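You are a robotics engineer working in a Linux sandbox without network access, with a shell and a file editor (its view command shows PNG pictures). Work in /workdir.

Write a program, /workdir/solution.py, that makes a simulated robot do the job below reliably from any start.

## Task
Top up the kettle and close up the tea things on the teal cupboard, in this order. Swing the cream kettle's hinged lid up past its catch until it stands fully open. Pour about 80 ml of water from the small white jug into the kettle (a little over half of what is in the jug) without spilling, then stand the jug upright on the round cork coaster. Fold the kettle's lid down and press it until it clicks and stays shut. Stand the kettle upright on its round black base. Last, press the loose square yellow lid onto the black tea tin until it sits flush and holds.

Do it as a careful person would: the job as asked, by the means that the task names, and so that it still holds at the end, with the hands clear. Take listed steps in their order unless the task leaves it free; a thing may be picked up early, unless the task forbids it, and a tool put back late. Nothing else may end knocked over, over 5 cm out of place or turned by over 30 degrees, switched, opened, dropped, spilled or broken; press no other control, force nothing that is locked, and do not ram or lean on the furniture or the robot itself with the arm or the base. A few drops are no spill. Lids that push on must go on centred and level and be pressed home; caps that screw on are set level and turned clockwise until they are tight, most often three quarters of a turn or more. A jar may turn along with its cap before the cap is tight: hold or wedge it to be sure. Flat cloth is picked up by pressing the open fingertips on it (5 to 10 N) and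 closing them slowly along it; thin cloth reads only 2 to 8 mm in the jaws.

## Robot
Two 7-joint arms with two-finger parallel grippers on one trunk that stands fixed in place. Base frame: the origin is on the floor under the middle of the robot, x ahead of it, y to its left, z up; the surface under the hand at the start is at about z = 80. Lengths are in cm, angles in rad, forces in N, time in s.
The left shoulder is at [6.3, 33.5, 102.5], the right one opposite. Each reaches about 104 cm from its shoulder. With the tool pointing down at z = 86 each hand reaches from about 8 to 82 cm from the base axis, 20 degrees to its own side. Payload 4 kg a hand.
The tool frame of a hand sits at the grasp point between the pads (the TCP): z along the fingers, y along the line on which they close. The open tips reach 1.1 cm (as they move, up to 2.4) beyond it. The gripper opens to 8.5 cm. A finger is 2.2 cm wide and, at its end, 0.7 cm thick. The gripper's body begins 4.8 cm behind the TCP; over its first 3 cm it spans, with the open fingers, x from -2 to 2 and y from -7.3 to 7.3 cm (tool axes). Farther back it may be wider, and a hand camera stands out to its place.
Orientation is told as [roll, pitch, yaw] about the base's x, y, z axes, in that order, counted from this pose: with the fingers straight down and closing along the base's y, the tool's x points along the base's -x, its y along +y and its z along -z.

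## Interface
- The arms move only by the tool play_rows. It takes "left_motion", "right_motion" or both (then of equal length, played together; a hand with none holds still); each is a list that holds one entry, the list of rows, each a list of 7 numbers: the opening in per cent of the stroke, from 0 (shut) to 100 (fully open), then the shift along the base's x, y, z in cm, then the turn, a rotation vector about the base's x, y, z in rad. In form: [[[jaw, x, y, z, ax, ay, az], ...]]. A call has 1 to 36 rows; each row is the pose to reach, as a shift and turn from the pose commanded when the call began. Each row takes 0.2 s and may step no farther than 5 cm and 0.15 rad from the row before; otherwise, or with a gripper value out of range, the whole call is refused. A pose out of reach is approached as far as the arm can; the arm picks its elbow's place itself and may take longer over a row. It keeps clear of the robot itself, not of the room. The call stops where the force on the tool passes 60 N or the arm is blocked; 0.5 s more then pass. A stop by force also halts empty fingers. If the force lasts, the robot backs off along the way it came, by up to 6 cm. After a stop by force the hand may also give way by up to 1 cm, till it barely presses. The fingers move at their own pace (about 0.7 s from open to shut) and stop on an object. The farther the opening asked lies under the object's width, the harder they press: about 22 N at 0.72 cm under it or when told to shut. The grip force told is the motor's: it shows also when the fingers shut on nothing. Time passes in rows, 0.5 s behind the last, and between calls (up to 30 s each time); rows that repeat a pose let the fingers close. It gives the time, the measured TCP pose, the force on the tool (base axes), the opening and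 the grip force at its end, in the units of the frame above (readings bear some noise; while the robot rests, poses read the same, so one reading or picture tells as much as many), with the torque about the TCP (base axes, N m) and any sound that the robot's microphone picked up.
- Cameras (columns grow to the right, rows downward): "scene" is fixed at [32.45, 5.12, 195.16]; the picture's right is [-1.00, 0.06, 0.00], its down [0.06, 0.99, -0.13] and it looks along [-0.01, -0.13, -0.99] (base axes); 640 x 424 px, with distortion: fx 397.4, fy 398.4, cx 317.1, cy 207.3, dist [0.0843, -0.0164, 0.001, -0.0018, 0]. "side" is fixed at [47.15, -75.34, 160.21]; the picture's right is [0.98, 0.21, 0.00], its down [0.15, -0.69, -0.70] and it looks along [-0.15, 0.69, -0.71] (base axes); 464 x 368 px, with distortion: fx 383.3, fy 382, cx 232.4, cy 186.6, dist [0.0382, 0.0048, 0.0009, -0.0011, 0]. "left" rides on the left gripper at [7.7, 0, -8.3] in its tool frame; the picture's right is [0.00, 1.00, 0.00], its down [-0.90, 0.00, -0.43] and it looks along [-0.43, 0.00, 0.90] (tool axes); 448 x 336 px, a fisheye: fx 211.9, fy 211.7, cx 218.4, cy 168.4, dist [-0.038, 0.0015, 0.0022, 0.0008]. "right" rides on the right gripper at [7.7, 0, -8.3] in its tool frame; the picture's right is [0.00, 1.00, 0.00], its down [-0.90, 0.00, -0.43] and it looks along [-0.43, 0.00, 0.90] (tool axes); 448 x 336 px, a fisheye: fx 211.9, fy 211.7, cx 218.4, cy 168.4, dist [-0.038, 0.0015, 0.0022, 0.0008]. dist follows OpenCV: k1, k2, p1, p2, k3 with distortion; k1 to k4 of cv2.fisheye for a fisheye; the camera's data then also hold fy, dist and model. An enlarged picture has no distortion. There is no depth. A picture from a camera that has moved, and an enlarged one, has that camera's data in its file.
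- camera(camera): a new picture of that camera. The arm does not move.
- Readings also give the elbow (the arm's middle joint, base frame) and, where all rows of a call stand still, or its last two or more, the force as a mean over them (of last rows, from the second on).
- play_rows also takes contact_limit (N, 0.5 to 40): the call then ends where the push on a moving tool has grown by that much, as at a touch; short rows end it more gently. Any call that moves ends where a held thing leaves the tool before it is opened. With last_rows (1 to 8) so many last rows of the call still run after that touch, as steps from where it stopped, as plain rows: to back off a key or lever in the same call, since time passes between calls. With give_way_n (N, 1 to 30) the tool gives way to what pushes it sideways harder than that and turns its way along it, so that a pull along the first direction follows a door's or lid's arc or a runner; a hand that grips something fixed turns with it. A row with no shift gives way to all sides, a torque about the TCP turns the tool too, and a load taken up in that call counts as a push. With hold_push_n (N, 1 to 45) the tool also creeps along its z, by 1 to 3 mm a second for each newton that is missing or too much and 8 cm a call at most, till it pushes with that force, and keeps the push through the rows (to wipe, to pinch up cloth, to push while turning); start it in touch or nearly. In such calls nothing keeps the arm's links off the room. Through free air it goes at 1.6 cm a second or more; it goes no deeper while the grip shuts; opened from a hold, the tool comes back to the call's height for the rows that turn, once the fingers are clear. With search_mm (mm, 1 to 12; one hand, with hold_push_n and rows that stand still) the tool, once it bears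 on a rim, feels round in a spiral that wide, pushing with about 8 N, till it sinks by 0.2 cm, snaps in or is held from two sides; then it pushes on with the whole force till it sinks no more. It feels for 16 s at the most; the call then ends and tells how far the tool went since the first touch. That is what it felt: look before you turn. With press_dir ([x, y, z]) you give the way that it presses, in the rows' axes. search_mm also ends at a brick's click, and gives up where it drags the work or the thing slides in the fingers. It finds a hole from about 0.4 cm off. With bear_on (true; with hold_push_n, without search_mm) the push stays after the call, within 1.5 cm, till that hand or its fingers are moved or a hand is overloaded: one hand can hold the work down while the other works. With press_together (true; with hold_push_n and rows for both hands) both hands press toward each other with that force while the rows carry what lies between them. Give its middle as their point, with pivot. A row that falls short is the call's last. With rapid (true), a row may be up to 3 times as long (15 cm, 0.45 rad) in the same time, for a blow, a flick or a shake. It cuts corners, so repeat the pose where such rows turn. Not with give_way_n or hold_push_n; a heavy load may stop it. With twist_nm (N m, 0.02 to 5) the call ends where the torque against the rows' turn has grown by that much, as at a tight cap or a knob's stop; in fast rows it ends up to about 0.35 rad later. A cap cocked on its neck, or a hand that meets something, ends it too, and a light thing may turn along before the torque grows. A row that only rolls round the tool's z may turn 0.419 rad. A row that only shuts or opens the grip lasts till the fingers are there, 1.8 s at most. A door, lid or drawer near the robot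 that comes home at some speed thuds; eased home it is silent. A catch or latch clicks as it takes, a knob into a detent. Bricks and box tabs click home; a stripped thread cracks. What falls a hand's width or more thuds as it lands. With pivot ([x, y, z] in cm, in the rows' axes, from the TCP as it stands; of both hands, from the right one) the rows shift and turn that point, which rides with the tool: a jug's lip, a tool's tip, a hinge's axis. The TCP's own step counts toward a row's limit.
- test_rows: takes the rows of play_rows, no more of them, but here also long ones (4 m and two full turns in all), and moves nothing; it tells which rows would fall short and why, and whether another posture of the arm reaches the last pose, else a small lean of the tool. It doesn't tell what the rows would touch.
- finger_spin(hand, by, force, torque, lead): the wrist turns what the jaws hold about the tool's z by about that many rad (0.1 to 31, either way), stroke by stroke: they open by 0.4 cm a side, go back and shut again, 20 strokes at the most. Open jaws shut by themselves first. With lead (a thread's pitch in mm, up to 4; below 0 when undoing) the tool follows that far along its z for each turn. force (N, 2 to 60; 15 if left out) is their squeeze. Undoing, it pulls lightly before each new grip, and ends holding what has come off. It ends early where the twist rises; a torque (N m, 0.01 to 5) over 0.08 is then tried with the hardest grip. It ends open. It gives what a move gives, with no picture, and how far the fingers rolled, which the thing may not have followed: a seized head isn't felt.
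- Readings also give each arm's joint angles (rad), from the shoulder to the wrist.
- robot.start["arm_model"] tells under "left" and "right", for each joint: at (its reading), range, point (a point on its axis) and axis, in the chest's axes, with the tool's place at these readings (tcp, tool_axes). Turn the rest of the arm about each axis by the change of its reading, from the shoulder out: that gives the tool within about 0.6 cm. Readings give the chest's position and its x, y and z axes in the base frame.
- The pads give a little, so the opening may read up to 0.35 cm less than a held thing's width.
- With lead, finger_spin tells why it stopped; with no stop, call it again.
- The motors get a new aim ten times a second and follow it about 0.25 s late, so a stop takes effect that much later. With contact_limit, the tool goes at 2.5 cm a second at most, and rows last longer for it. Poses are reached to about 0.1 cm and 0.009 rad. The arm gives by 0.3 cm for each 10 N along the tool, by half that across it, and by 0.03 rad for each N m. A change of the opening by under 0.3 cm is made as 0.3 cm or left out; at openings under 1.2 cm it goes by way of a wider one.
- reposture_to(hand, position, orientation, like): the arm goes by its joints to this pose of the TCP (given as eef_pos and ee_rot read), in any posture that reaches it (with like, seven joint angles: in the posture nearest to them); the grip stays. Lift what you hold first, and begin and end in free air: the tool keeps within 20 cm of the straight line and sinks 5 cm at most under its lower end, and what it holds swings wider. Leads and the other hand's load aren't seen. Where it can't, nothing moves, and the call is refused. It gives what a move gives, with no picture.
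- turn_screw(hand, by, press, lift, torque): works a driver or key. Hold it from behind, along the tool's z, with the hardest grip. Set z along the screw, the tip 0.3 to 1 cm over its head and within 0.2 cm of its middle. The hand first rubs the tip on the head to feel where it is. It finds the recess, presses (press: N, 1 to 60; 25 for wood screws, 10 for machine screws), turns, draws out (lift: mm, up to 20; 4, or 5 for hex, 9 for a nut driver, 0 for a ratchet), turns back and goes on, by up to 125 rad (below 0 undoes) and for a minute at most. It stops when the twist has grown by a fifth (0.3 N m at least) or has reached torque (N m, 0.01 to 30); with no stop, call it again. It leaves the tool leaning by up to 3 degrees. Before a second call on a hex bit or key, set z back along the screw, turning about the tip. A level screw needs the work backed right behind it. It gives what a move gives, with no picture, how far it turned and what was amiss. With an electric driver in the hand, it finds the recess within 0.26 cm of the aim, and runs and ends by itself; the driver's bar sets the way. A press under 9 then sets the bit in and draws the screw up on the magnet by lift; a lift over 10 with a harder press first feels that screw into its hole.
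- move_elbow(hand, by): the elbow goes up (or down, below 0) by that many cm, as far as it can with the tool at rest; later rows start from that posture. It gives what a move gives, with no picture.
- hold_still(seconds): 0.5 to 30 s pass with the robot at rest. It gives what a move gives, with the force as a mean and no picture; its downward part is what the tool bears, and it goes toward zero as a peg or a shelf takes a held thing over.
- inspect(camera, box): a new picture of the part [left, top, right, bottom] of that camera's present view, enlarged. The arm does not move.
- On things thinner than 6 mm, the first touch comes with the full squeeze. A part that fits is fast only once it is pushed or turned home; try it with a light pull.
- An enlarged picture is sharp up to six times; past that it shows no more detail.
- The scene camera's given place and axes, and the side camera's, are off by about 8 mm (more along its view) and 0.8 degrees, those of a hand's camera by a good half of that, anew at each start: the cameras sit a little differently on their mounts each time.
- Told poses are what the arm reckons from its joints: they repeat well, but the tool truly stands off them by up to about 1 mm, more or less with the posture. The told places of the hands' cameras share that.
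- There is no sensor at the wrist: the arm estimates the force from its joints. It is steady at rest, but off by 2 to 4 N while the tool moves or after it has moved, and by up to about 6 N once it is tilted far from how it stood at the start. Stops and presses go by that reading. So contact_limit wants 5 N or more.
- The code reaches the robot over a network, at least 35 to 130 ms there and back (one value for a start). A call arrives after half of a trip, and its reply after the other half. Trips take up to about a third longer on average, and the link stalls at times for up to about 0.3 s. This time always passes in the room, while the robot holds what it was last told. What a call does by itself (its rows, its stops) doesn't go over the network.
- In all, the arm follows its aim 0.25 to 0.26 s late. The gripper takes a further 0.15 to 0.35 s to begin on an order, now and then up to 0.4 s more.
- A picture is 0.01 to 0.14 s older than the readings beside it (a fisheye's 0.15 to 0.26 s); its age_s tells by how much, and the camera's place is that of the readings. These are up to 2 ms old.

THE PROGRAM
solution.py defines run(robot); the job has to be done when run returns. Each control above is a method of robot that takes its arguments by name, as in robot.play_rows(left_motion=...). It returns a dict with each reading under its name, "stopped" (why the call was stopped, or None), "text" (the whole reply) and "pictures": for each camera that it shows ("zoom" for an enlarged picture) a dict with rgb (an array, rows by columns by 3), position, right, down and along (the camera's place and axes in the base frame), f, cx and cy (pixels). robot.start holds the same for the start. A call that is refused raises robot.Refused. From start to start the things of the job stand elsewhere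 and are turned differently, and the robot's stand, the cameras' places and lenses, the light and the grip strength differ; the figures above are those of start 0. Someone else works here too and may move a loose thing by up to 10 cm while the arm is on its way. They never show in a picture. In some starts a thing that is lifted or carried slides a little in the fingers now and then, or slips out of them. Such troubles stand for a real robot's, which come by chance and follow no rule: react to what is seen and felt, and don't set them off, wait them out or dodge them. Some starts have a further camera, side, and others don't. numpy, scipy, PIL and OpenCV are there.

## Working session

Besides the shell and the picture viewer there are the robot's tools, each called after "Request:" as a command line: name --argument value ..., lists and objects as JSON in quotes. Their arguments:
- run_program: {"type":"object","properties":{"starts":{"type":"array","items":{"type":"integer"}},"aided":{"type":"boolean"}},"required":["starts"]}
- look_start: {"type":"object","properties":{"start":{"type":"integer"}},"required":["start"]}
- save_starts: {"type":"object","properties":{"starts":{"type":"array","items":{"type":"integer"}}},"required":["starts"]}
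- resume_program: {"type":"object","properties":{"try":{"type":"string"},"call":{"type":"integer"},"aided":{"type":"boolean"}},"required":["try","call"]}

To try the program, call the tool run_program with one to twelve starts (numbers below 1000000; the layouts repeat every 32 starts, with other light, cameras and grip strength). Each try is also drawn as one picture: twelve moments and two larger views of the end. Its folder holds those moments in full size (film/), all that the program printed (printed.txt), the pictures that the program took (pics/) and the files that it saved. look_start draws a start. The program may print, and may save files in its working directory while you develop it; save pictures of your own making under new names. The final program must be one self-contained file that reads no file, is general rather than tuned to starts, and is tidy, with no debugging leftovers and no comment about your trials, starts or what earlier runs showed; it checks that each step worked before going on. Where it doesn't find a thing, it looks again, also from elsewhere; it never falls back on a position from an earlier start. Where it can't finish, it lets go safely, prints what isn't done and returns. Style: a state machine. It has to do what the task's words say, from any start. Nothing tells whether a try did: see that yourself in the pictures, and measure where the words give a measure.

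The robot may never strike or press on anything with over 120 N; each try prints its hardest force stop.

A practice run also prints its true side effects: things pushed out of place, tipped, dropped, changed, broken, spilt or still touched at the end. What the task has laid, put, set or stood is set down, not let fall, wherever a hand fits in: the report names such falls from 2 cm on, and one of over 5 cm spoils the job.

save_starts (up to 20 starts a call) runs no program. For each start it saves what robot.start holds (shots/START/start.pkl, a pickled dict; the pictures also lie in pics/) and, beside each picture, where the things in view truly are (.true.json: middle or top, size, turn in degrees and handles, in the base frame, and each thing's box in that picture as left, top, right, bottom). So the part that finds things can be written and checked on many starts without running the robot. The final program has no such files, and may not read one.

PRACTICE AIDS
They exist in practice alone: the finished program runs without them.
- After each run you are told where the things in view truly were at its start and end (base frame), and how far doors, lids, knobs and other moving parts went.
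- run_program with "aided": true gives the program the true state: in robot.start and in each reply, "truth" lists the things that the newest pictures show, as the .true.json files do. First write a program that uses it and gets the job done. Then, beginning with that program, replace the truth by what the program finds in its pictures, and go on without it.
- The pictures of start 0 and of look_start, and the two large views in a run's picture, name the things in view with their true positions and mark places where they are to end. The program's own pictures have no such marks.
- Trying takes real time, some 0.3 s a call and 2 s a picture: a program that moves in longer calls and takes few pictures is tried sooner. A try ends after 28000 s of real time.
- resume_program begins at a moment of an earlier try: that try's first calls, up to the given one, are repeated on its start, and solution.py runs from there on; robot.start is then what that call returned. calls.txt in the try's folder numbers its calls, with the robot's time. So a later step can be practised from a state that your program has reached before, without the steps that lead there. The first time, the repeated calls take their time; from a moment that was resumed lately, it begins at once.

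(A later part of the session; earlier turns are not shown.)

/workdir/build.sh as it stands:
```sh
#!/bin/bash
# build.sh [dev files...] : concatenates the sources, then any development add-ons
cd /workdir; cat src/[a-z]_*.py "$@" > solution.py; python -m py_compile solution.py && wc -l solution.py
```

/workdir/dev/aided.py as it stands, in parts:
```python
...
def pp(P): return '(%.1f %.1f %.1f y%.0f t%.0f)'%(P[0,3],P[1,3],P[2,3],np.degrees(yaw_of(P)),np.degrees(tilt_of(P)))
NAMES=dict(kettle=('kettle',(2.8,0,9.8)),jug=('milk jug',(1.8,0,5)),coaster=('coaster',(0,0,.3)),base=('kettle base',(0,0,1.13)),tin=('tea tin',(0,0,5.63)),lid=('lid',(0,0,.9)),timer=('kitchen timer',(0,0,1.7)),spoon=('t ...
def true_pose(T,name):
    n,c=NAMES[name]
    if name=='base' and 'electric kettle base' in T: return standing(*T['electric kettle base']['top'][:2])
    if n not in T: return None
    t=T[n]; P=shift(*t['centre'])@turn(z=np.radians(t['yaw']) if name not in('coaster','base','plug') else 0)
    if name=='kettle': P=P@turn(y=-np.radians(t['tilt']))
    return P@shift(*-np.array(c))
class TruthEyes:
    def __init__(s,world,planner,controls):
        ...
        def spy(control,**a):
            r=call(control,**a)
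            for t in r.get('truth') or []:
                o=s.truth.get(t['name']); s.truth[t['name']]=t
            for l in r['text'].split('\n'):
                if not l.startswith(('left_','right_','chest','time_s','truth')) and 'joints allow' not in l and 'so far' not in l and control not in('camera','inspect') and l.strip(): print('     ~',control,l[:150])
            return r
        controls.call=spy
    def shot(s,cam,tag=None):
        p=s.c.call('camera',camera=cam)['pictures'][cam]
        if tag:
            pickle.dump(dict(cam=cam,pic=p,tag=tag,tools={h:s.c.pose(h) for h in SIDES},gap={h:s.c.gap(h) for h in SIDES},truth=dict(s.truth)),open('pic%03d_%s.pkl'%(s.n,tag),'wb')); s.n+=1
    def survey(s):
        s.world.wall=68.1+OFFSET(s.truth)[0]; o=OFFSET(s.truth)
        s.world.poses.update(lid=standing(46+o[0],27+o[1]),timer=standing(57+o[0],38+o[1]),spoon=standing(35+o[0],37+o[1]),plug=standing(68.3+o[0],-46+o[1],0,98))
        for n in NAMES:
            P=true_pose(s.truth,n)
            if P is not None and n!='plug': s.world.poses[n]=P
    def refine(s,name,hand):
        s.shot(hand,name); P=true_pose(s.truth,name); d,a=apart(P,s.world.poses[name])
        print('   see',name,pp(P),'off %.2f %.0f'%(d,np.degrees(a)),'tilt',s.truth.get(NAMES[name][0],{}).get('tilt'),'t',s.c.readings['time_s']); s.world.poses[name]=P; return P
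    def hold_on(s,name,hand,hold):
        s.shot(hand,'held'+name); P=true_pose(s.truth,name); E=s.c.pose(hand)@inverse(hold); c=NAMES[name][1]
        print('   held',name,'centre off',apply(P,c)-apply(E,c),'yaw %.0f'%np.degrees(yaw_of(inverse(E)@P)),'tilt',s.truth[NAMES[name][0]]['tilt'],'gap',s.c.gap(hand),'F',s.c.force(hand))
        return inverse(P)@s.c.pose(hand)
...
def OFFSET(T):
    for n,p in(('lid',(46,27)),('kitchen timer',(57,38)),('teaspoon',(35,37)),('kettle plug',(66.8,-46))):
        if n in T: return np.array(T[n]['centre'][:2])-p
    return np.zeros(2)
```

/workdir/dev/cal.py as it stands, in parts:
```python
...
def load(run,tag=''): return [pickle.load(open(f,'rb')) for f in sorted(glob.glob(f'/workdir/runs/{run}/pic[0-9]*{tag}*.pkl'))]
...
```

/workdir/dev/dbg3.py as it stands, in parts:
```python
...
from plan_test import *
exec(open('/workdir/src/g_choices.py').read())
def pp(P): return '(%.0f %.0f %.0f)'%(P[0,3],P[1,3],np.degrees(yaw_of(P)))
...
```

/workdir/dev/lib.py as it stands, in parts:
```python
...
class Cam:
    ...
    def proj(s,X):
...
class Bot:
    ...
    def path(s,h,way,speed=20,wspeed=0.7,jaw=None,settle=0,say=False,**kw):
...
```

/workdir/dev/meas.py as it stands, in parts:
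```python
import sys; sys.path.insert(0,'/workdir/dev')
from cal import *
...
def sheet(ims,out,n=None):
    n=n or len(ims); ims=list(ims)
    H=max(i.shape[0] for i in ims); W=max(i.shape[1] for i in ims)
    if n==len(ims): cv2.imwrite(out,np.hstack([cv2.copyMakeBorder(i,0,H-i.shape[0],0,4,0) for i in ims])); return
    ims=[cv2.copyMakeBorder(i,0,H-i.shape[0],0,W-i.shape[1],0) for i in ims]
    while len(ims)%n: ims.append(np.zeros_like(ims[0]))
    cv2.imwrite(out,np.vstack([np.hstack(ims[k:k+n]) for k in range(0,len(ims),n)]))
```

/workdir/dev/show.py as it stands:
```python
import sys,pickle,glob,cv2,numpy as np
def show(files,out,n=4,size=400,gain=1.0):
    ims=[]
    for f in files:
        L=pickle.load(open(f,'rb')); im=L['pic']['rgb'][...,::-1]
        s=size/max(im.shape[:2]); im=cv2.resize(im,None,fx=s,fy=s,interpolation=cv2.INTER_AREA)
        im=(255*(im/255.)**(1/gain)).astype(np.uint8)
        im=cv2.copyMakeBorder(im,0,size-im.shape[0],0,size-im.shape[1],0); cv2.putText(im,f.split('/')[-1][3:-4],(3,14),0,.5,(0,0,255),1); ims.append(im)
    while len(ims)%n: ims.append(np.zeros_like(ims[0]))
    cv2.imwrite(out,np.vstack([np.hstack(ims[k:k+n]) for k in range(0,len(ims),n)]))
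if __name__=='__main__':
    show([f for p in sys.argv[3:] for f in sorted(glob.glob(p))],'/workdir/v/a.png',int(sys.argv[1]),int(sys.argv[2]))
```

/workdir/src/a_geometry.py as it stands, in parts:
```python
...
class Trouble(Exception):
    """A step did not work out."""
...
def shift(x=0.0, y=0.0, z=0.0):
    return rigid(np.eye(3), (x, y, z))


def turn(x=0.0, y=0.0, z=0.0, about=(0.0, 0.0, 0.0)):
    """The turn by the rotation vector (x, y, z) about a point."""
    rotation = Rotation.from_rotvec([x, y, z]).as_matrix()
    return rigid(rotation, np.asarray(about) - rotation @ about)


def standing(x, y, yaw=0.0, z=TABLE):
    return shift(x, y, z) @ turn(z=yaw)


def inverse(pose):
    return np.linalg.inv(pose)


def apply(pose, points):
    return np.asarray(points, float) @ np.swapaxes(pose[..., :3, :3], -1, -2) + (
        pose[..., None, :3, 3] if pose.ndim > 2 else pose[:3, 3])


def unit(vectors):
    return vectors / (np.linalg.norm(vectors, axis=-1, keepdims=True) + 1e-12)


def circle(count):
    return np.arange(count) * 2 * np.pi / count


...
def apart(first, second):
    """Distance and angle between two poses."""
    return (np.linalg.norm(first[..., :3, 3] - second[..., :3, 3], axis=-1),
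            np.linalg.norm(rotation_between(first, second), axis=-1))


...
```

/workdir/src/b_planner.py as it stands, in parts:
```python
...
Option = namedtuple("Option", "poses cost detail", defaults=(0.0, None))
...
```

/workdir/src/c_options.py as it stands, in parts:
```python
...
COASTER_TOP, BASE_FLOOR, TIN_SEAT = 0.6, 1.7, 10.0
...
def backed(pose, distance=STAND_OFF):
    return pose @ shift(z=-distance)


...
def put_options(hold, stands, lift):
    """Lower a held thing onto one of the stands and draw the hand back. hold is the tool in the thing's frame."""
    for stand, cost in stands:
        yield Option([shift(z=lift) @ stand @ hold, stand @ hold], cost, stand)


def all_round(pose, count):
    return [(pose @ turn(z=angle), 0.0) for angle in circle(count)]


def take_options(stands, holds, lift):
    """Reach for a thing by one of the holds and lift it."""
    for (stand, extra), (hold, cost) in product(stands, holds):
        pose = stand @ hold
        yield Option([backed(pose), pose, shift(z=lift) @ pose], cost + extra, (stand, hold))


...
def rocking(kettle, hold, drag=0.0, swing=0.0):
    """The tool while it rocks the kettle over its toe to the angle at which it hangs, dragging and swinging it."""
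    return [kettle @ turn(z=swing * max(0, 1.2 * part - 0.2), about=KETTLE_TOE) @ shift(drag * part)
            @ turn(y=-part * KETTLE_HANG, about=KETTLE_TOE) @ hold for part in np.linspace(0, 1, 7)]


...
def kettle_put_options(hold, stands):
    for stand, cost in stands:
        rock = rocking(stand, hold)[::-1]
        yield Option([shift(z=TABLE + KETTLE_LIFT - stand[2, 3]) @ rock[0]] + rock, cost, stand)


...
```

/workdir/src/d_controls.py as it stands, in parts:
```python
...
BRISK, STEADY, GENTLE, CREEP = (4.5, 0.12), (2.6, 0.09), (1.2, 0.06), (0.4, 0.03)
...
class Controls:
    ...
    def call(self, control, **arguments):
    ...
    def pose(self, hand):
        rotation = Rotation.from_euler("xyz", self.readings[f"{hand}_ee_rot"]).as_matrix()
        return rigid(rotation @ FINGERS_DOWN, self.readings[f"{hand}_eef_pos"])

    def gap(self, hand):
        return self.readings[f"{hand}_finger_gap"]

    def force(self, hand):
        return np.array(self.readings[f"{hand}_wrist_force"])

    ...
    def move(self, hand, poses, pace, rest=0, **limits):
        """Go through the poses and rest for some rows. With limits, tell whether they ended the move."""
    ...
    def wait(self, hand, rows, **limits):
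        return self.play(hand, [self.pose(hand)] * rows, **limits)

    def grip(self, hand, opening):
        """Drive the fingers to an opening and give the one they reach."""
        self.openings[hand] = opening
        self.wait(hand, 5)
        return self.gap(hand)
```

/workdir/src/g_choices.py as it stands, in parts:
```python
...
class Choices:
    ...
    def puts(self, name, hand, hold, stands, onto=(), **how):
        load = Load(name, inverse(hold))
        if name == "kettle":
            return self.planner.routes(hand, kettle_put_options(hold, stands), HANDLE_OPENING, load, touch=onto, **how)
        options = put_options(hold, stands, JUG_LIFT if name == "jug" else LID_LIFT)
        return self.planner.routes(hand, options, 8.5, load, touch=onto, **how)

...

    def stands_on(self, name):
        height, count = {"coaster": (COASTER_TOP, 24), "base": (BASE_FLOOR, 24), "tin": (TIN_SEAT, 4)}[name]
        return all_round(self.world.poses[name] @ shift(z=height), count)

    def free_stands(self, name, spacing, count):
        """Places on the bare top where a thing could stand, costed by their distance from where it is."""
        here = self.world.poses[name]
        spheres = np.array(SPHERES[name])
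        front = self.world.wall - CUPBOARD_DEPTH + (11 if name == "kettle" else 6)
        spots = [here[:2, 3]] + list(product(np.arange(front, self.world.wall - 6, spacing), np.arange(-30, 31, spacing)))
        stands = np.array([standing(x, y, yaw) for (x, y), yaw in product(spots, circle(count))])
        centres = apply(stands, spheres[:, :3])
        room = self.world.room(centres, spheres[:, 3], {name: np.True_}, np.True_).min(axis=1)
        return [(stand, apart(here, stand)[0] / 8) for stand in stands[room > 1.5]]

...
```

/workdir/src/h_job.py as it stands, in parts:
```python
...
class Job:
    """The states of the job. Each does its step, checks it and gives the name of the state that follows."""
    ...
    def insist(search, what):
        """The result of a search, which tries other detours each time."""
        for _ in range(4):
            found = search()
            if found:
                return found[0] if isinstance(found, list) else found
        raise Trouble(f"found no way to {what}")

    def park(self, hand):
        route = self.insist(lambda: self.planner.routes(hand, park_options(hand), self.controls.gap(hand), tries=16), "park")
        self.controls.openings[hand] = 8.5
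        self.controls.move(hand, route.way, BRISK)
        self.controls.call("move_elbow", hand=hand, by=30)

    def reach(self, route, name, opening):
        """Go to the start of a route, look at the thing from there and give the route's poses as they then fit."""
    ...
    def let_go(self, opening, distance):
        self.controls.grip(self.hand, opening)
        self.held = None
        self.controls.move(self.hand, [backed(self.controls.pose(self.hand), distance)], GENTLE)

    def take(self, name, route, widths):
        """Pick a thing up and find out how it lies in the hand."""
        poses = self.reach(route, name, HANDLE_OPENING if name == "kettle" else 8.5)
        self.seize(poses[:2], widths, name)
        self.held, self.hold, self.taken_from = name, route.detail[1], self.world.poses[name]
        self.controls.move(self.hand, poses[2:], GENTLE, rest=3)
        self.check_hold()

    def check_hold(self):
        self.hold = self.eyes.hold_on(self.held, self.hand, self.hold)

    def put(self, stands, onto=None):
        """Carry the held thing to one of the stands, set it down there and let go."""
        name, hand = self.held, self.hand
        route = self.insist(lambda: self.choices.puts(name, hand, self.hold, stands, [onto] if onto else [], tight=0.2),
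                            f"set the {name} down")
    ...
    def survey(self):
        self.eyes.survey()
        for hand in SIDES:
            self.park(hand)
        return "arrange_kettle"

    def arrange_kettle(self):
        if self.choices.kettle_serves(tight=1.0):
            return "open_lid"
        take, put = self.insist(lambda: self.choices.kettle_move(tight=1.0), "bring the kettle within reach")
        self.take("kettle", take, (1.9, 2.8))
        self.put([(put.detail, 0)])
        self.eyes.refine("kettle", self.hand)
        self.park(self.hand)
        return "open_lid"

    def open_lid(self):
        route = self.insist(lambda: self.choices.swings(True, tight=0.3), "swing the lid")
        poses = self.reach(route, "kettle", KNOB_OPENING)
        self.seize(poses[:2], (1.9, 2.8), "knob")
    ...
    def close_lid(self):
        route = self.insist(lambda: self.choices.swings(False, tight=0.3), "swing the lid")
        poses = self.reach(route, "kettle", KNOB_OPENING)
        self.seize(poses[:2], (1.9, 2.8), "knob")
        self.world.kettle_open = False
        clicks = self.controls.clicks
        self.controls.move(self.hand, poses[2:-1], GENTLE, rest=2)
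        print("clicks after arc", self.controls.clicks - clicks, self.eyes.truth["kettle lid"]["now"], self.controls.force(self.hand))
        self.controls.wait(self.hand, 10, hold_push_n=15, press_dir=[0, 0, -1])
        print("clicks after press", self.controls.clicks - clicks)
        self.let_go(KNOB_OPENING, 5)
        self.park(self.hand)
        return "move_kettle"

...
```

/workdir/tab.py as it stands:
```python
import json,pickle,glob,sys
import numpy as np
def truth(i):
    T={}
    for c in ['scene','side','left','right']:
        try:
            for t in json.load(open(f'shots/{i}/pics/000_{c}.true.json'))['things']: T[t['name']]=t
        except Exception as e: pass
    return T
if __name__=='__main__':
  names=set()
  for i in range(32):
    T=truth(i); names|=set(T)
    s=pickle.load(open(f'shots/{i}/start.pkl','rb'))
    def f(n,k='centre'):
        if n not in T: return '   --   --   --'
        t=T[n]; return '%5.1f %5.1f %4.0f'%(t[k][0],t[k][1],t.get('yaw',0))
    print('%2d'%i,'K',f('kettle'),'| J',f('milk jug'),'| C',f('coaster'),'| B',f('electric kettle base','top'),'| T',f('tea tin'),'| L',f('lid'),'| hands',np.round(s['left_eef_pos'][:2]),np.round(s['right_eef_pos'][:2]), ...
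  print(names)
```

View /workdir/runs/015_start16/film.png

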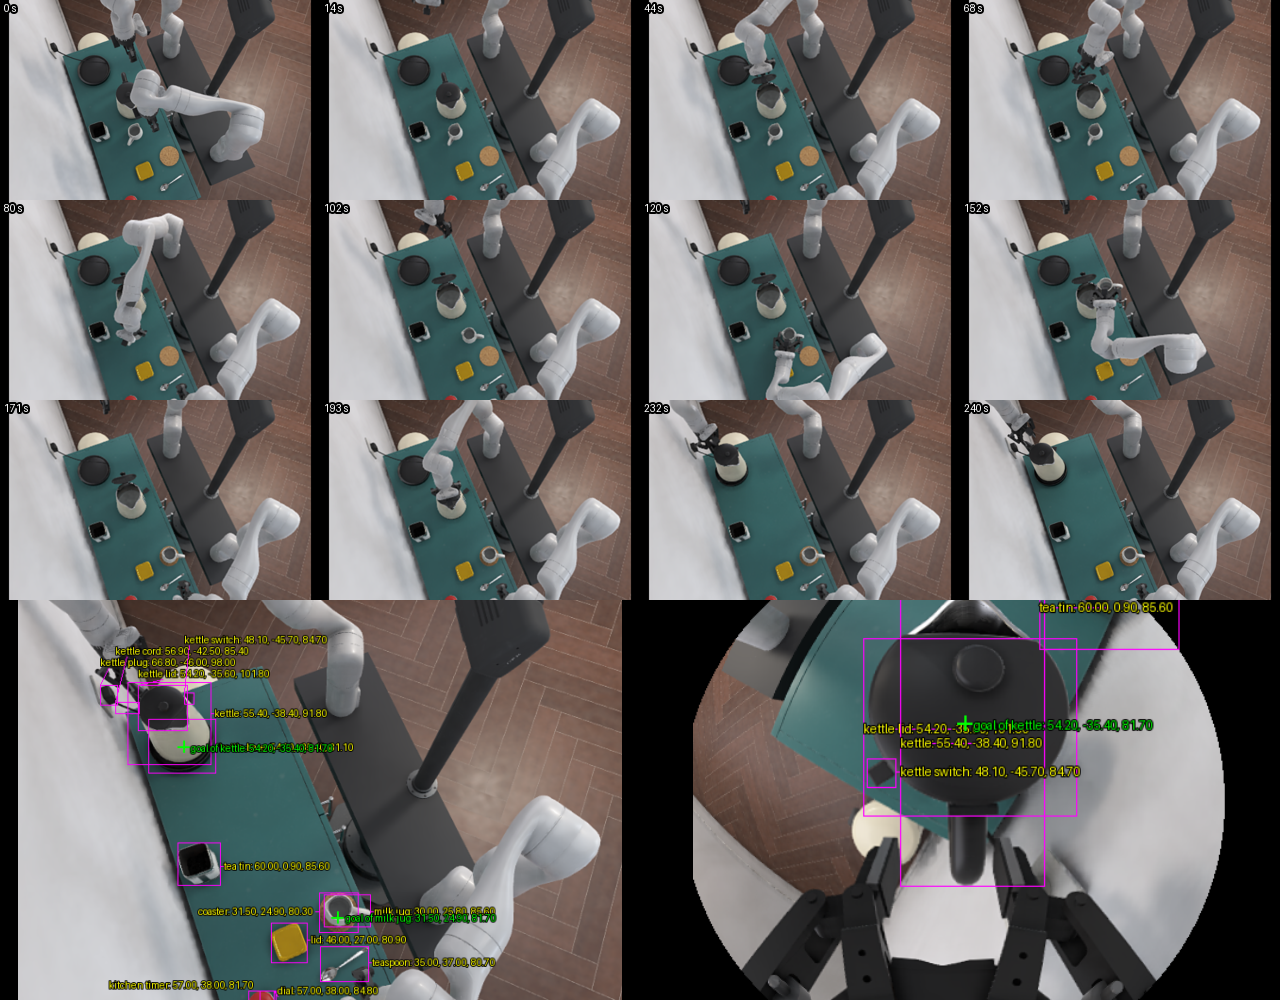

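```bash
cd /workdir; tail -8 runs/015_start16/calls.txt | cut -c1-250; tail -6 runs/015_start14/calls.txt | cut -c1-250; python dev/show.py 4 400 'runs/015_start14/pic*jug*' 'runs/015_start16/pic*base*' 'runs/015_start16/pic*heldkettle*' 'runs/015_start16/pic*coaster*' 'runs/015_start16/pic*open*' 
```

```text
80 222.8 s camera
81 223.0 s camera
82 224.4 s play_rows
83 232.1 s play_rows
84 234.5 s play_rows
85 237.8 s play_rows
86 240.0 s play_rows
87 240.2 s camera
40 126.5 s play_rows
41 128.7 s play_rows
42 130.7 s play_rows
43 130.8 s camera
44 132.6 s play_rows
45 132.7 s camera
```

View /workdir/v/a.png

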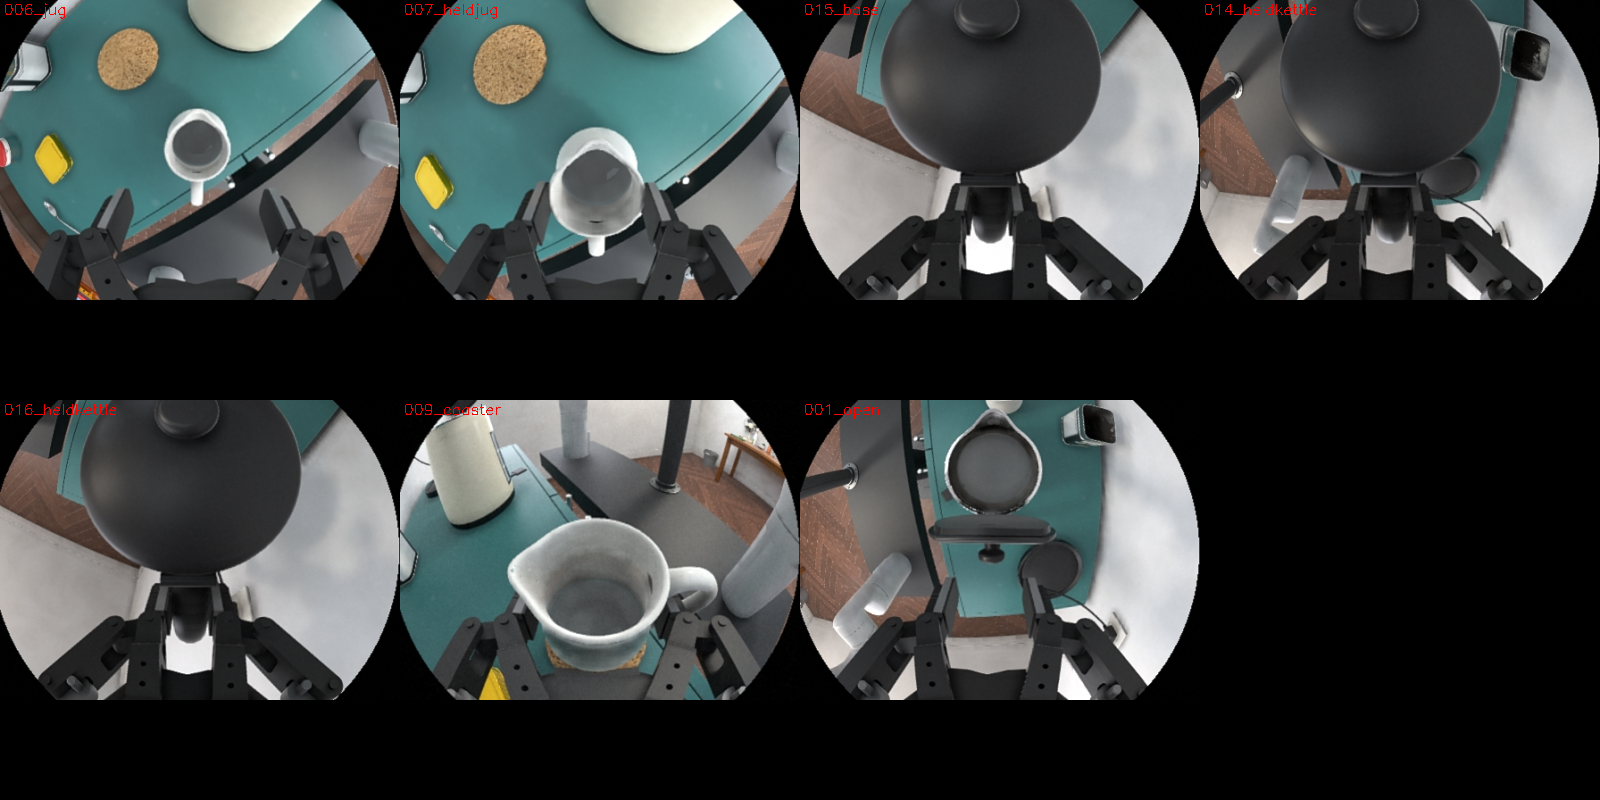

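```bash
cd /workdir; ls runs/015_start16/film; cat > dev/x1.py <<'E'
Eyes=TruthEyes
def run(robot):
    job=Job(robot); c=job.controls; e=job.eyes; h='right'; c.openings[h]=0
    def st(tag):
        e.shot('scene'); c.call('inspect',camera='scene',box=[90,60,230,200]); T=e.truth
        print(tag,'base',T['electric kettle base']['top'],'kettle',pp(true_pose(T,'kettle')),T['kettle']['centre'],T['kettle']['foot_top_z'],'F',c.force(h),'tcp',c.pose(h)[:3,3])
    st('start')
    hold=inverse(true_pose(e.truth,'kettle'))@c.pose(h); print(hold)
    stand=standing(*e.truth['electric kettle base']['top'][:2],np.radians(e.truth['kettle']['yaw']),81.7)
    rock=rocking(stand,hold)[::-1]
    c.move(h,[shift(z=.8)@rock[0]],GENTLE); st('near')
    for k,p in enumerate(rock): c.move(h,[p],CREEP,rest=1); st(k)
    c.grip(h,5); st('open')
E
./build.sh dev/aided.py dev/x1.py
```

```text
00_0s.png
01_14s.png
02_44s.png
03_68s.png
04_80s.png
05_102s.png
06_120s.png
07_152s.png
08_171s.png
09_193s.png
10_232s.png
11_240s.png
975 solution.py
```

Request:
resume_program --try "015_start16" --call 81 --aided true

```text
start 16: the program ran to its end; ended at 247 s after 29 calls; force stops 0; side effects: none; picture: runs/016_start16/film.png
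truly, at the start (base frame, cm): kettle lid middle [39.8, -8.2, 99.9], turned to -0.0 degrees (shut 0.0, open 82.0); milk jug middle [44.7, 8.9, 85.0], turned 43.0 degrees; kettle middle [39.5, -11.0, 89.8], turned -96.0 degrees; coaster middle [31.5, 24.9, 80.3], turned 87.0 degrees; electric kettle base top [52.5, -35.1, 81.7], turned -177.0 degrees; tea tin middle [60.0, 0.9, 85.6], turned -3.0 degrees; kettle switch middle [29.6, -12.4, 82.2], turned to -0.0 degrees (shut 0.0, open 14.0); lid middle [46.0, 27.0, 80.9], turned 0.0 degrees
truly, at the end (base frame, cm): kettle lid middle [53.9, -35.3, 101.8], turned to -0.0 degrees (shut 0.0, open 82.0); milk jug middle [30.0, 25.8, 85.6], turned 150.0 degrees; kettle middle [55.1, -38.2, 91.8], turned -60.0 degrees; coaster middle [31.5, 24.9, 80.3], turned 87.0 degrees; electric kettle base top [54.1, -35.1, 81.7], turned -164.0 degrees; tea tin middle [60.0, 0.9, 85.6], turned -3.0 degrees; kettle plug middle [66.8, -46.0, 98.0], turned -90.0 degrees; kettle cord middle [56.8, -42.3, 85.5]; kettle switch middle [47.9, -45.5, 84.6], turned to 0.0 degrees (shut 0.0, open 14.0); kettle base middle [54.1, -35.1, 81.1], turned 106.0 degrees; teaspoon middle [35.0, 37.0, 80.7], turned 10.0 degrees; teapot middle [39.6, 75.0, 91.9], turned 0.0 degrees; dial middle [57.0, 38.0, 84.8], turned to 0.0 degrees (shut 0.0, open 355.0); lid middle [46.0, 27.0, 80.9], turned 0.0 degrees; kitchen timer middle [57.0, 38.0, 81.7], turned -90.0 degrees
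truly, parts that move: kettle lid turns from 0 (shut) to 82 (open) degrees: -0 at the start, -0 to 82 on the way, -0 at the end; kettle switch turns from 0 (shut) to 14 (open) degrees: -0 at the start, -0 to -0 on the way, 0 at the end; dial turns from 0 (shut) to 355 (open) degrees: 0 at the start, 0 to 0 on the way, 0 at the end; left tea cupboard door turns from 0 (shut) to 108 (open) degrees: 0 at the start, 0 to 0 on the way, 0 at the end
start base [52.5, -35.1, 81.7] kettle (51.9 -34.2 87.1 y-60 t30) [50.7, -32.1, 97.0] [83.0, 110.9] F [  0.    0.4 -13.9] tcp [ 50.84 -32.3  107.48]
[[-0.98 -0.   -0.21  8.25]
 [-0.    1.   -0.    0.02]
 [ 0.21 -0.   -0.98 18.75]
 [ 0.    0.    0.    1.  ]]
near base [52.5, -35.1, 81.7] kettle (52.0 -34.2 86.2 y-60 t30) [50.8, -32.1, 96.1] [82.1, 110.0] F [ -0.9  -0.3 -12.6] tcp [ 50.88 -32.32 106.57]
0 base [52.5, -35.1, 81.7] kettle (52.0 -34.2 85.3 y-60 t30) [50.8, -32.1, 95.2] [81.2, 109.2] F [ -1.   -0.6 -13.8] tcp [ 50.9  -32.31 105.71]
1 base [52.5, -35.1, 81.7] kettle (52.2 -34.5 84.7 y-60 t25) [51.4, -33.1, 94.8] [81.3, 108.4] F [ -1.2   0.1 -14.3] tcp [ 51.97 -34.07 105.28]
2 base [52.5, -35.1, 81.7] kettle (52.3 -34.7 84.2 y-60 t20) [51.9, -34.1, 94.4] [81.4, 107.4] F [ -1.6   2.6 -12.6] tcp [ 52.98 -35.87 104.69]
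3 base [52.7, -35.0, 81.7] kettle (52.6 -35.2 83.7 y-60 t16) [52.6, -35.2, 93.9] [81.4, 106.3] F [-0.1  0.5 -6. ] tcp [ 53.99 -37.63 103.97]
4 base [53.2, -34.7, 81.7] kettle (52.7 -35.2 83.0 y-60 t11) [53.1, -36.0, 93.2] [81.5, 104.9] F [ 0.   0.6 -5.9] tcp [ 54.9  -39.19 103.05]
5 base [53.5, -34.7, 81.7] kettle (52.7 -35.4 82.5 y-60 t6) [53.6, -36.9, 92.5] [81.5, 103.4] F [1.  1.2 3.4] tcp [ 55.86 -40.79 101.98]
6 base [53.8, -34.8, 81.7] kettle (53.2 -35.8 82.1 y-61 t3) [54.3, -37.8, 92.0] [81.6, 102.3] F [ 5.8  1.5 10.7] tcp [ 56.95 -42.26 101.11]
open base [54.1, -35.1, 81.7] kettle (54.0 -36.2 81.9 y-60 t3) [55.1, -38.2, 91.8] [81.4, 102.2] F [-0.4  0.9 -1.2] tcp [ 56.93 -42.22 101.29]
```

```bash
cd /workdir; ls runs/016_start16/pics | head -30; python - <<'E'
import cv2,glob,numpy as np
f=sorted(glob.glob('/workdir/runs/016_start16/pics/*zoom*.png'))
ims=[cv2.resize(cv2.imread(x),(420,420)) for x in [f[i] for i in(0,3,5,6,7,9)]]
ims=[(255*(i/255.)**.6).astype(np.uint8) for i in ims]
cv2.imwrite('/workdir/v/a.png',np.vstack([np.hstack(ims[:3]),np.hstack(ims[3:])]))
E
```

```text
105_right.json
105_right.png
106_scene.json
106_scene.png
107_zoom.json
107_zoom.png
109_scene.json
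109_scene.png
110_zoom.json
110_zoom.png
112_scene.json
112_scene.png
113_zoom.json
113_zoom.png
115_scene.json
115_scene.png
116_zoom.json
116_zoom.png
118_scene.json
118_scene.png
119_zoom.json
119_zoom.png
121_scene.json
121_scene.png
122_zoom.json
122_zoom.png
124_scene.json
124_scene.png
125_zoom.json
125_zoom.png
```

View /workdir/v/a.png

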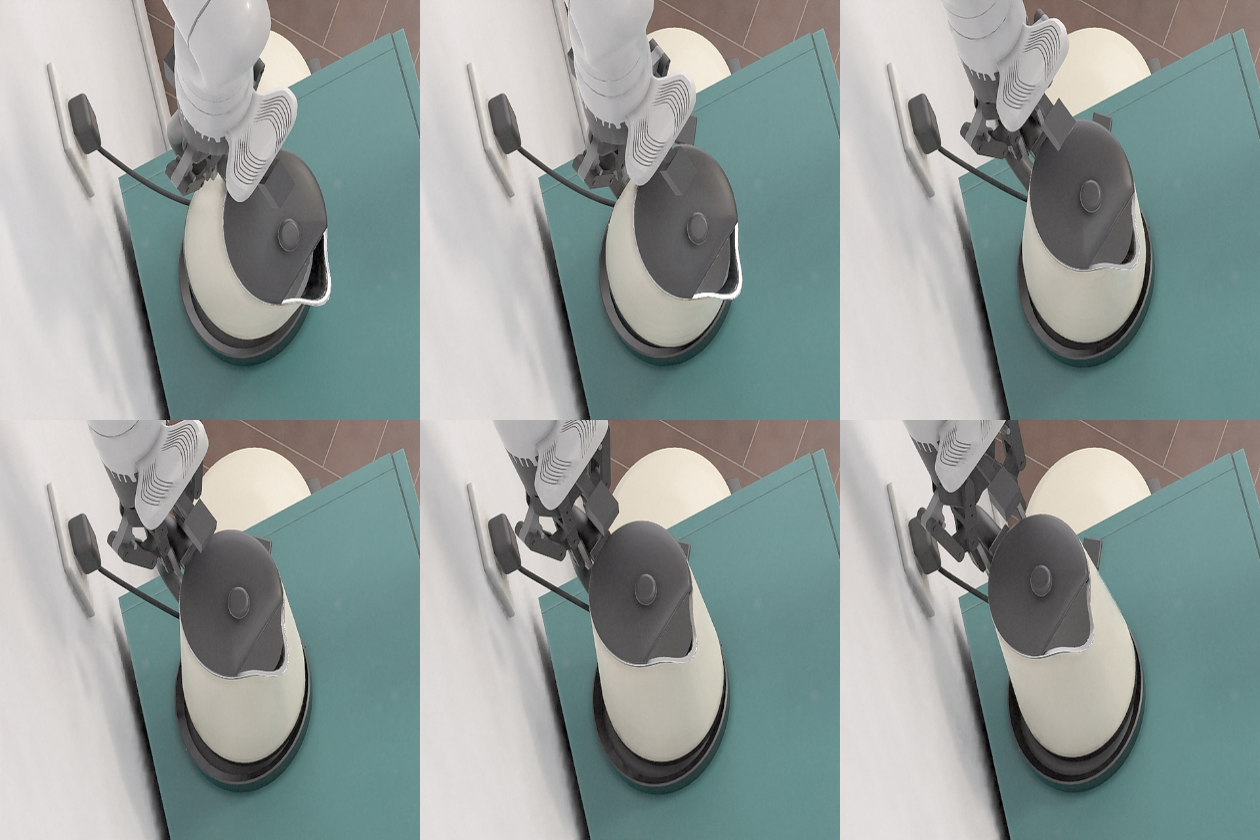

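```bash
cd /workdir; cat > dev/cord.py <<'E'
import sys; sys.path.insert(0,'/workdir/dev'); sys.path.insert(0,'/workdir')
from meas import *
from tab import truth
ims=[]
for i in range(32):
    s=pickle.load(open(f'shots/{i}/start.pkl','rb')); T=truth(i); B=A(*T['electric kettle base']['top']); c=Cam(s['pictures']['scene'])
    g=np.arange(-22,22,.2); X,Y=np.meshgrid(B[0]+g+5,B[1]-g-3); P=np.stack([X,Y,np.full_like(X,81)],-1); uv=c.proj(P).astype(np.float32)
    im=cv2.remap(c.rgb,uv[...,0],uv[...,1],cv2.INTER_CUBIC)[...,::-1]; im=(255*(im/255.)**.6).astype(np.uint8).copy()
    y=D(T['electric kettle base']['yaw']); cv2.circle(im,(int(85+np.cos(y)*45),int(95-np.sin(y)*45)),3,(0,0,255),-1)
    cv2.putText(im,'%d'%i,(3,14),0,.5,(0,0,255),1); ims.append(im)
    print(i,B[:2],T['electric kettle base']['yaw'],T.get('kettle cord',{}).get('centre'),T.get('kettle plug',{}).get('centre'))
sheet(ims,'v/a.png',8)
E
python dev/cord.py
```

```text
0 [ 56.1 -36.7] -62.0 None None
1 [ 40.8 -38.5] -67.0 None None
2 [ 57.4 -42.9] -2.0 None [66.8, -46.0, 98.0]
3 [ 58.4 -33.6] 179.0 None None
4 [ 53.  -37.7] -100.0 None None
5 [ 35.8 -39. ] 22.0 None None
6 [ 43.5 -32.5] -4.0 None None
7 [ 58.  -37.9] -105.0 None None
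8 [ 54.9 -44. ] 168.0 None None
9 [ 62.1 -46.7] -33.0 None None
10 [ 51.3 -39.3] -135.0 None None
11 [ 45.6 -30.7] -23.0 None None
12 [ 68.4 -27.7] 43.0 None None
13 [ 51.9 -34.6] -81.0 None None
14 [ 45.1 -43.1] 91.0 None None
15 [ 38.6 -37.6] 16.0 None None
16 [ 52.5 -35.1] -177.0 None None
17 [ 56.  -33.7] 75.0 [61.4, -30.1, 89.3] None
18 [ 59.9 -39. ] 142.0 None None
19 [ 40.2 -36.6] -58.0 None None
20 [ 52.4 -30.6] 62.0 None None
21 [ 54.7 -42.3] 94.0 None None
22 [ 52.  -29.6] 56.0 None None
23 [ 37.7 -38.7] -2.0 None None
24 [ 51.7 -35.2] -106.0 None None
25 [ 52.  -34.6] 63.0 None None
26 [ 42.7 -29.8] -89.0 None None
27 [ 51.9 -29.6] -90.0 None None
28 [ 46.2 -45.8] 10.0 None [66.8, -51.0, 98.0]
29 [ 56.9 -36.2] -99.0 [62.3, -45.8, 87.4] None
30 [ 42.  -36.5] -20.0 None None
31 [ 55.9 -38.2] 76.0 None None
```

View /workdir/v/a.png

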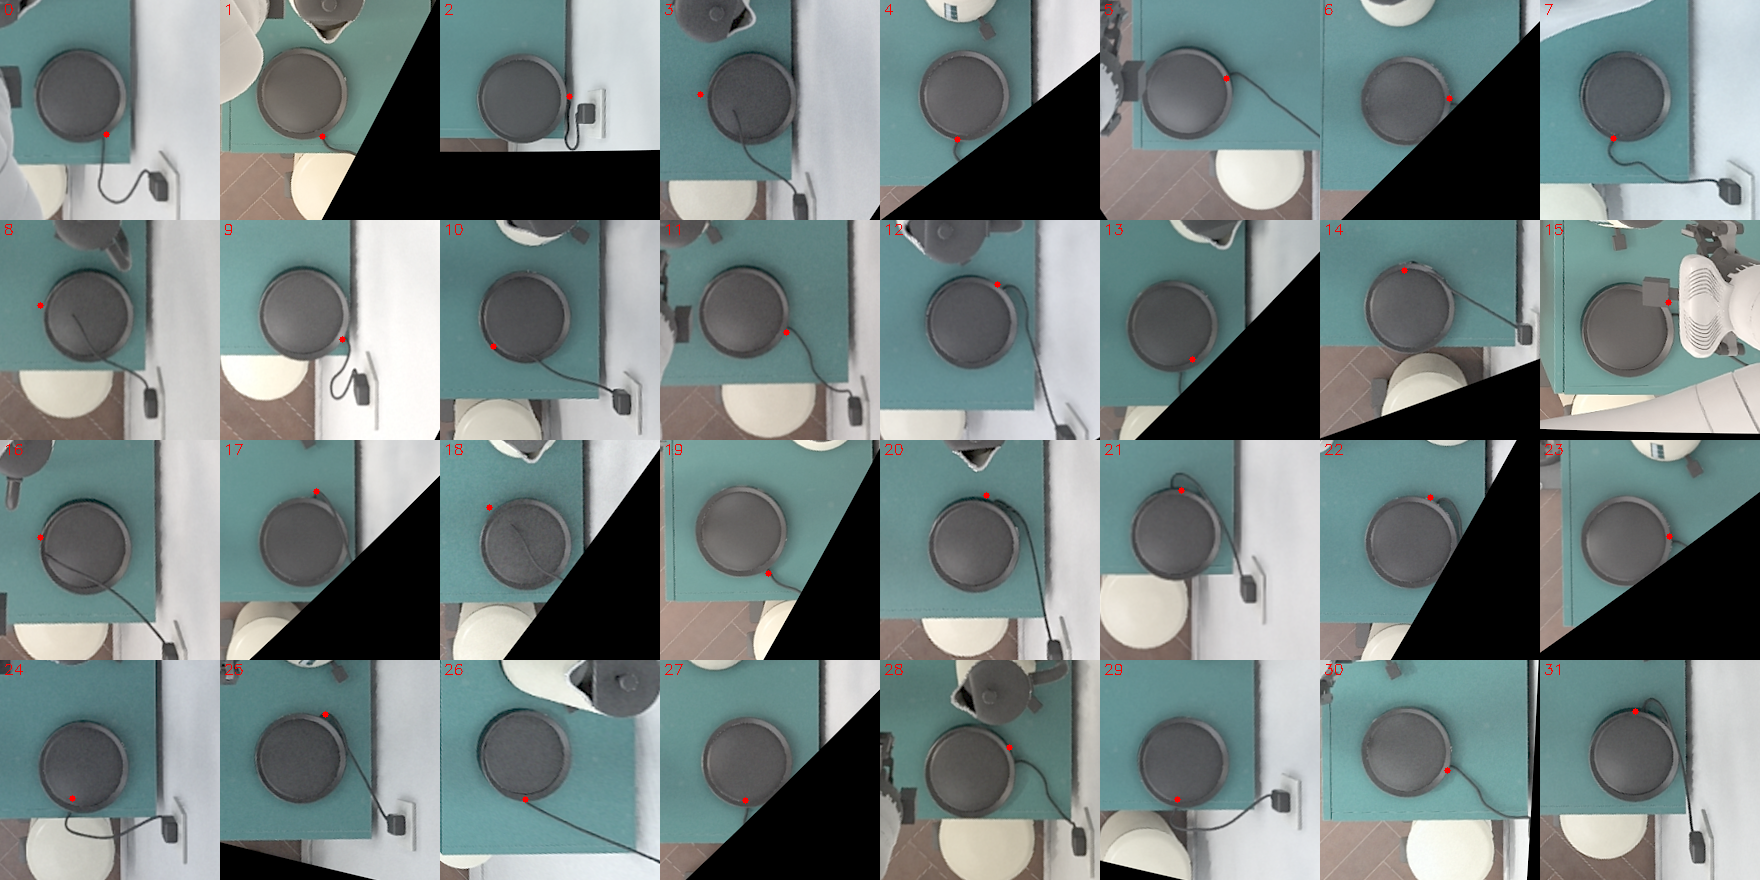

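```bash
cd /workdir; python - <<'E'
s=open('src/c_options.py').read()
s=s.replace("yield Option([shift(z=lift) @ stand @ hold, stand @ hold], cost, stand)","yield Option([shift(z=lift) @ stand @ hold, stand @ hold, backed(stand @ hold, 6)], cost, stand)")
s=s.replace("@ rock[0]] + rock, cost, stand)","@ rock[0]] + rock + [backed(rock[-1], 4)], cost, stand)")
open('src/c_options.py','w').write(s)
s=open('src/g_choices.py').read()
a=s.index("    def stands_on"); b=s.index("    def free_stands")
s=s[:a]+'''    def stands_on(self, name):
        """The ways in which its partner may stand on a thing. The kettle's handle keeps off the mains cord."""
        height, count = {"coaster": (COASTER_TOP, 24), "base": (BASE_FLOOR, 24), "tin": (TIN_SEAT, 4)}[name]
        stands = [self.world.poses[name] @ shift(z=height) @ turn(z=angle) for angle in circle(count)]
        if name != "base":
            return [(stand, 0.0) for stand in stands]
        cord = unit(self.world.poses["plug"][:2, 3] - self.world.poses["base"][:2, 3])
        return [(stand, 6 * max(0, stand[:2, 0] @ cord - 0.3)) for stand in stands]

'''+s[b:]
open('src/g_choices.py','w').write(s)
s=open('src/c_options.py').read()
a=s.index("def all_round"); b=s.index("def take_options")
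s=s[:a]+s[b:]
open('src/c_options.py','w').write(s)

s=open('src/h_job.py').read()
s=s.replace('''    def check_hold(self):
        self.hold = self.eyes.hold_on(self.held, self.hand, self.hold)
''','''    def check_hold(self):
        """See how the held thing lies in the fingers now."""
        hold = self.eyes.hold_on(self.held, self.hand, self.hold)
        if apart(hold, self.first_hold)[0] > 1.0:
            raise Trouble(f"the {self.held} has slid in the fingers")
        self.hold = hold
''')
s=s.replace("self.held, self.hold, self.taken_from = name, route.detail[1], self.world.poses[name]","self.held, self.taken_from = name, self.world.poses[name]\n        self.hold = self.first_hold = route.detail[1]")
s=s.replace('''        self.take("kettle", take, (1.9, 2.8))
        self.put(stands, "base")
        self.eyes.refine("kettle", self.hand)
        self.park(self.hand)
        return "set_lid"
''','''        self.take("kettle", take, (1.9, 2.8))
        self.put(stands, "base")
        self.park(self.hand)
        self.eyes.refine("kettle", self.hand)
        self.eyes.refine("base", self.hand)
        if apart(self.world.poses["kettle"], self.world.poses["base"] @ shift(z=BASE_FLOOR))[0] > 0.6:
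            raise Trouble("the kettle does not sit in its base")
        return "set_lid"
''')
s=s.replace('''        self.controls.wait(self.hand, 10, hold_push_n=15, press_dir=[0, 0, -1])
        print("clicks after press", self.controls.clicks - clicks)
''','''        self.controls.wait(self.hand, 10, hold_push_n=15, press_dir=[0, 0, -1])
''').replace('''        print("clicks after arc", self.controls.clicks - clicks, self.eyes.truth["kettle lid"]["now"], self.controls.force(self.hand))
''','')
a=s.index("def run(robot)")
s=s[:a].rstrip()+'''

    def recover(self):
        """Set down what is held, let go and draw back."""
        if self.hand is None:
            return
        hand = self.hand
        if self.held and self.controls.gap(hand) > 1.0:
            stand = self.taken_from
            route = self.insist(lambda: self.choices.puts(self.held, hand, self.hold, [(stand, 0)], tight=-1), "set it down")
            if apart(self.controls.pose(hand), route.poses[0])[0] > 1.5:
                self.controls.move(hand, route.way, STEADY)
            self.controls.move(hand, route.poses[1:-1], GENTLE, contact_limit=20 if self.held == "kettle" else 7)
        self.let_go(min(8.5, self.controls.gap(hand) + 2.5), 7)
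        self.park(hand)


RETRY = {"pour": "arrange_jug", "take_jug": "arrange_jug", "set_jug": "centre_jug", "press_lid": "set_lid"}


def run(robot):
    job, state = Job(robot), "survey"
    while state != "done":
        state = getattr(job, state)()
'''
s=s.replace('''        self.controls.call("move_elbow", hand=hand, by=30)
''','''        self.controls.call("move_elbow", hand=hand, by=30)
        self.hand = None
''')
s=s.replace('''        self.park(self.hand)
        self.eyes.refine("kettle", self.hand)
        self.eyes.refine("base", self.hand)
''','''        self.eyes.refine("kettle", self.hand)
        self.eyes.refine("base", self.hand)
        self.park(self.hand)
''')
open('src/h_job.py','w').write(s)
s=open('dev/aided.py').read()
s=s.replace("o=s.truth.get(t['name']); s.truth[t['name']]=t","""o=s.truth.get(t['name']); s.truth[t['name']]=t
                if o and 'centre' in t and t['name'] in [v[0] for k,v in NAMES.items() if k!=s.job.held] and t['name'] not in s.carried and np.linalg.norm(np.subtract(o['centre'],t['centre']))>.8: print('     MOVED',t['name'],o['centre'],o.get('yaw'),t['centre'],t.get('yaw'),'t',s.c.readings['time_s'])
                s.carried.discard(t['name'])
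            if s.job.held: s.carried.add(NAMES[s.job.held][0])""").replace("s.n=0","s.n=0; s.carried=set()")
s=s.replace("if not l.startswith(","if control!='move_elbow' and not l.startswith(")
s=s.replace("        s.shot(hand,name); P=","        s.shot('scene'); s.shot(hand,name); P=")
s=s.replace("        print('   see',name,pp(P),'off %.2f %.0f'%(d,np.degrees(a)),'tilt',s.truth.get(NAMES[name][0],{}).get('tilt'),'t',s.c.readings['time_s']);","        if d>.15 or a>.02: print('   see',name,pp(P),'off %.2f %.0f'%(d,np.degrees(a)),'tilt',s.truth.get(NAMES[name][0],{}).get('tilt'),'t',s.c.readings['time_s'])\n       ")
s=s.replace("        print('   held',name","        if np.linalg.norm(apply(P,c)-apply(E,c))>.2: print('   held',name")
s=s.replace("        s.world.wall=68.1+OFFSET(s.truth)[0]; o=OFFSET(s.truth)","        if not s.world.poses: s.off=OFFSET(s.truth)\n        else: s.shot('scene')\n        o=s.off; s.world.wall=68.1+o[0]")
open('dev/aided.py','w').write(s)
E
cat > dev/run_aided.py <<'E'
Eyes=TruthEyes
def run(robot):
    job, state = Job(robot), "survey"; job.eyes.job=job; fails=Counter(); log=[]
    while state != "done":
        print('=',state,job.controls.readings['time_s'],flush=True)
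        try: state = getattr(job, state)()
        except Trouble as e:
            print('TROUBLE',e); fails[state]+=1
            try: job.recover()
            except Trouble as e: print('RECOVERY FAILED',e); break
            if fails[state]>2: break
            job.eyes.survey(); state=RETRY.get(state,state)
    job.eyes.shot('scene'); print({n:pp(true_pose(job.eyes.truth,n)) for n in('kettle','base','jug','coaster','lid','tin')},job.eyes.truth['lid']['tilt'],job.eyes.truth['kettle lid']['now'])
E
./build.sh dev/aided.py dev/run_aided.py
```

```text
1006 solution.py
```

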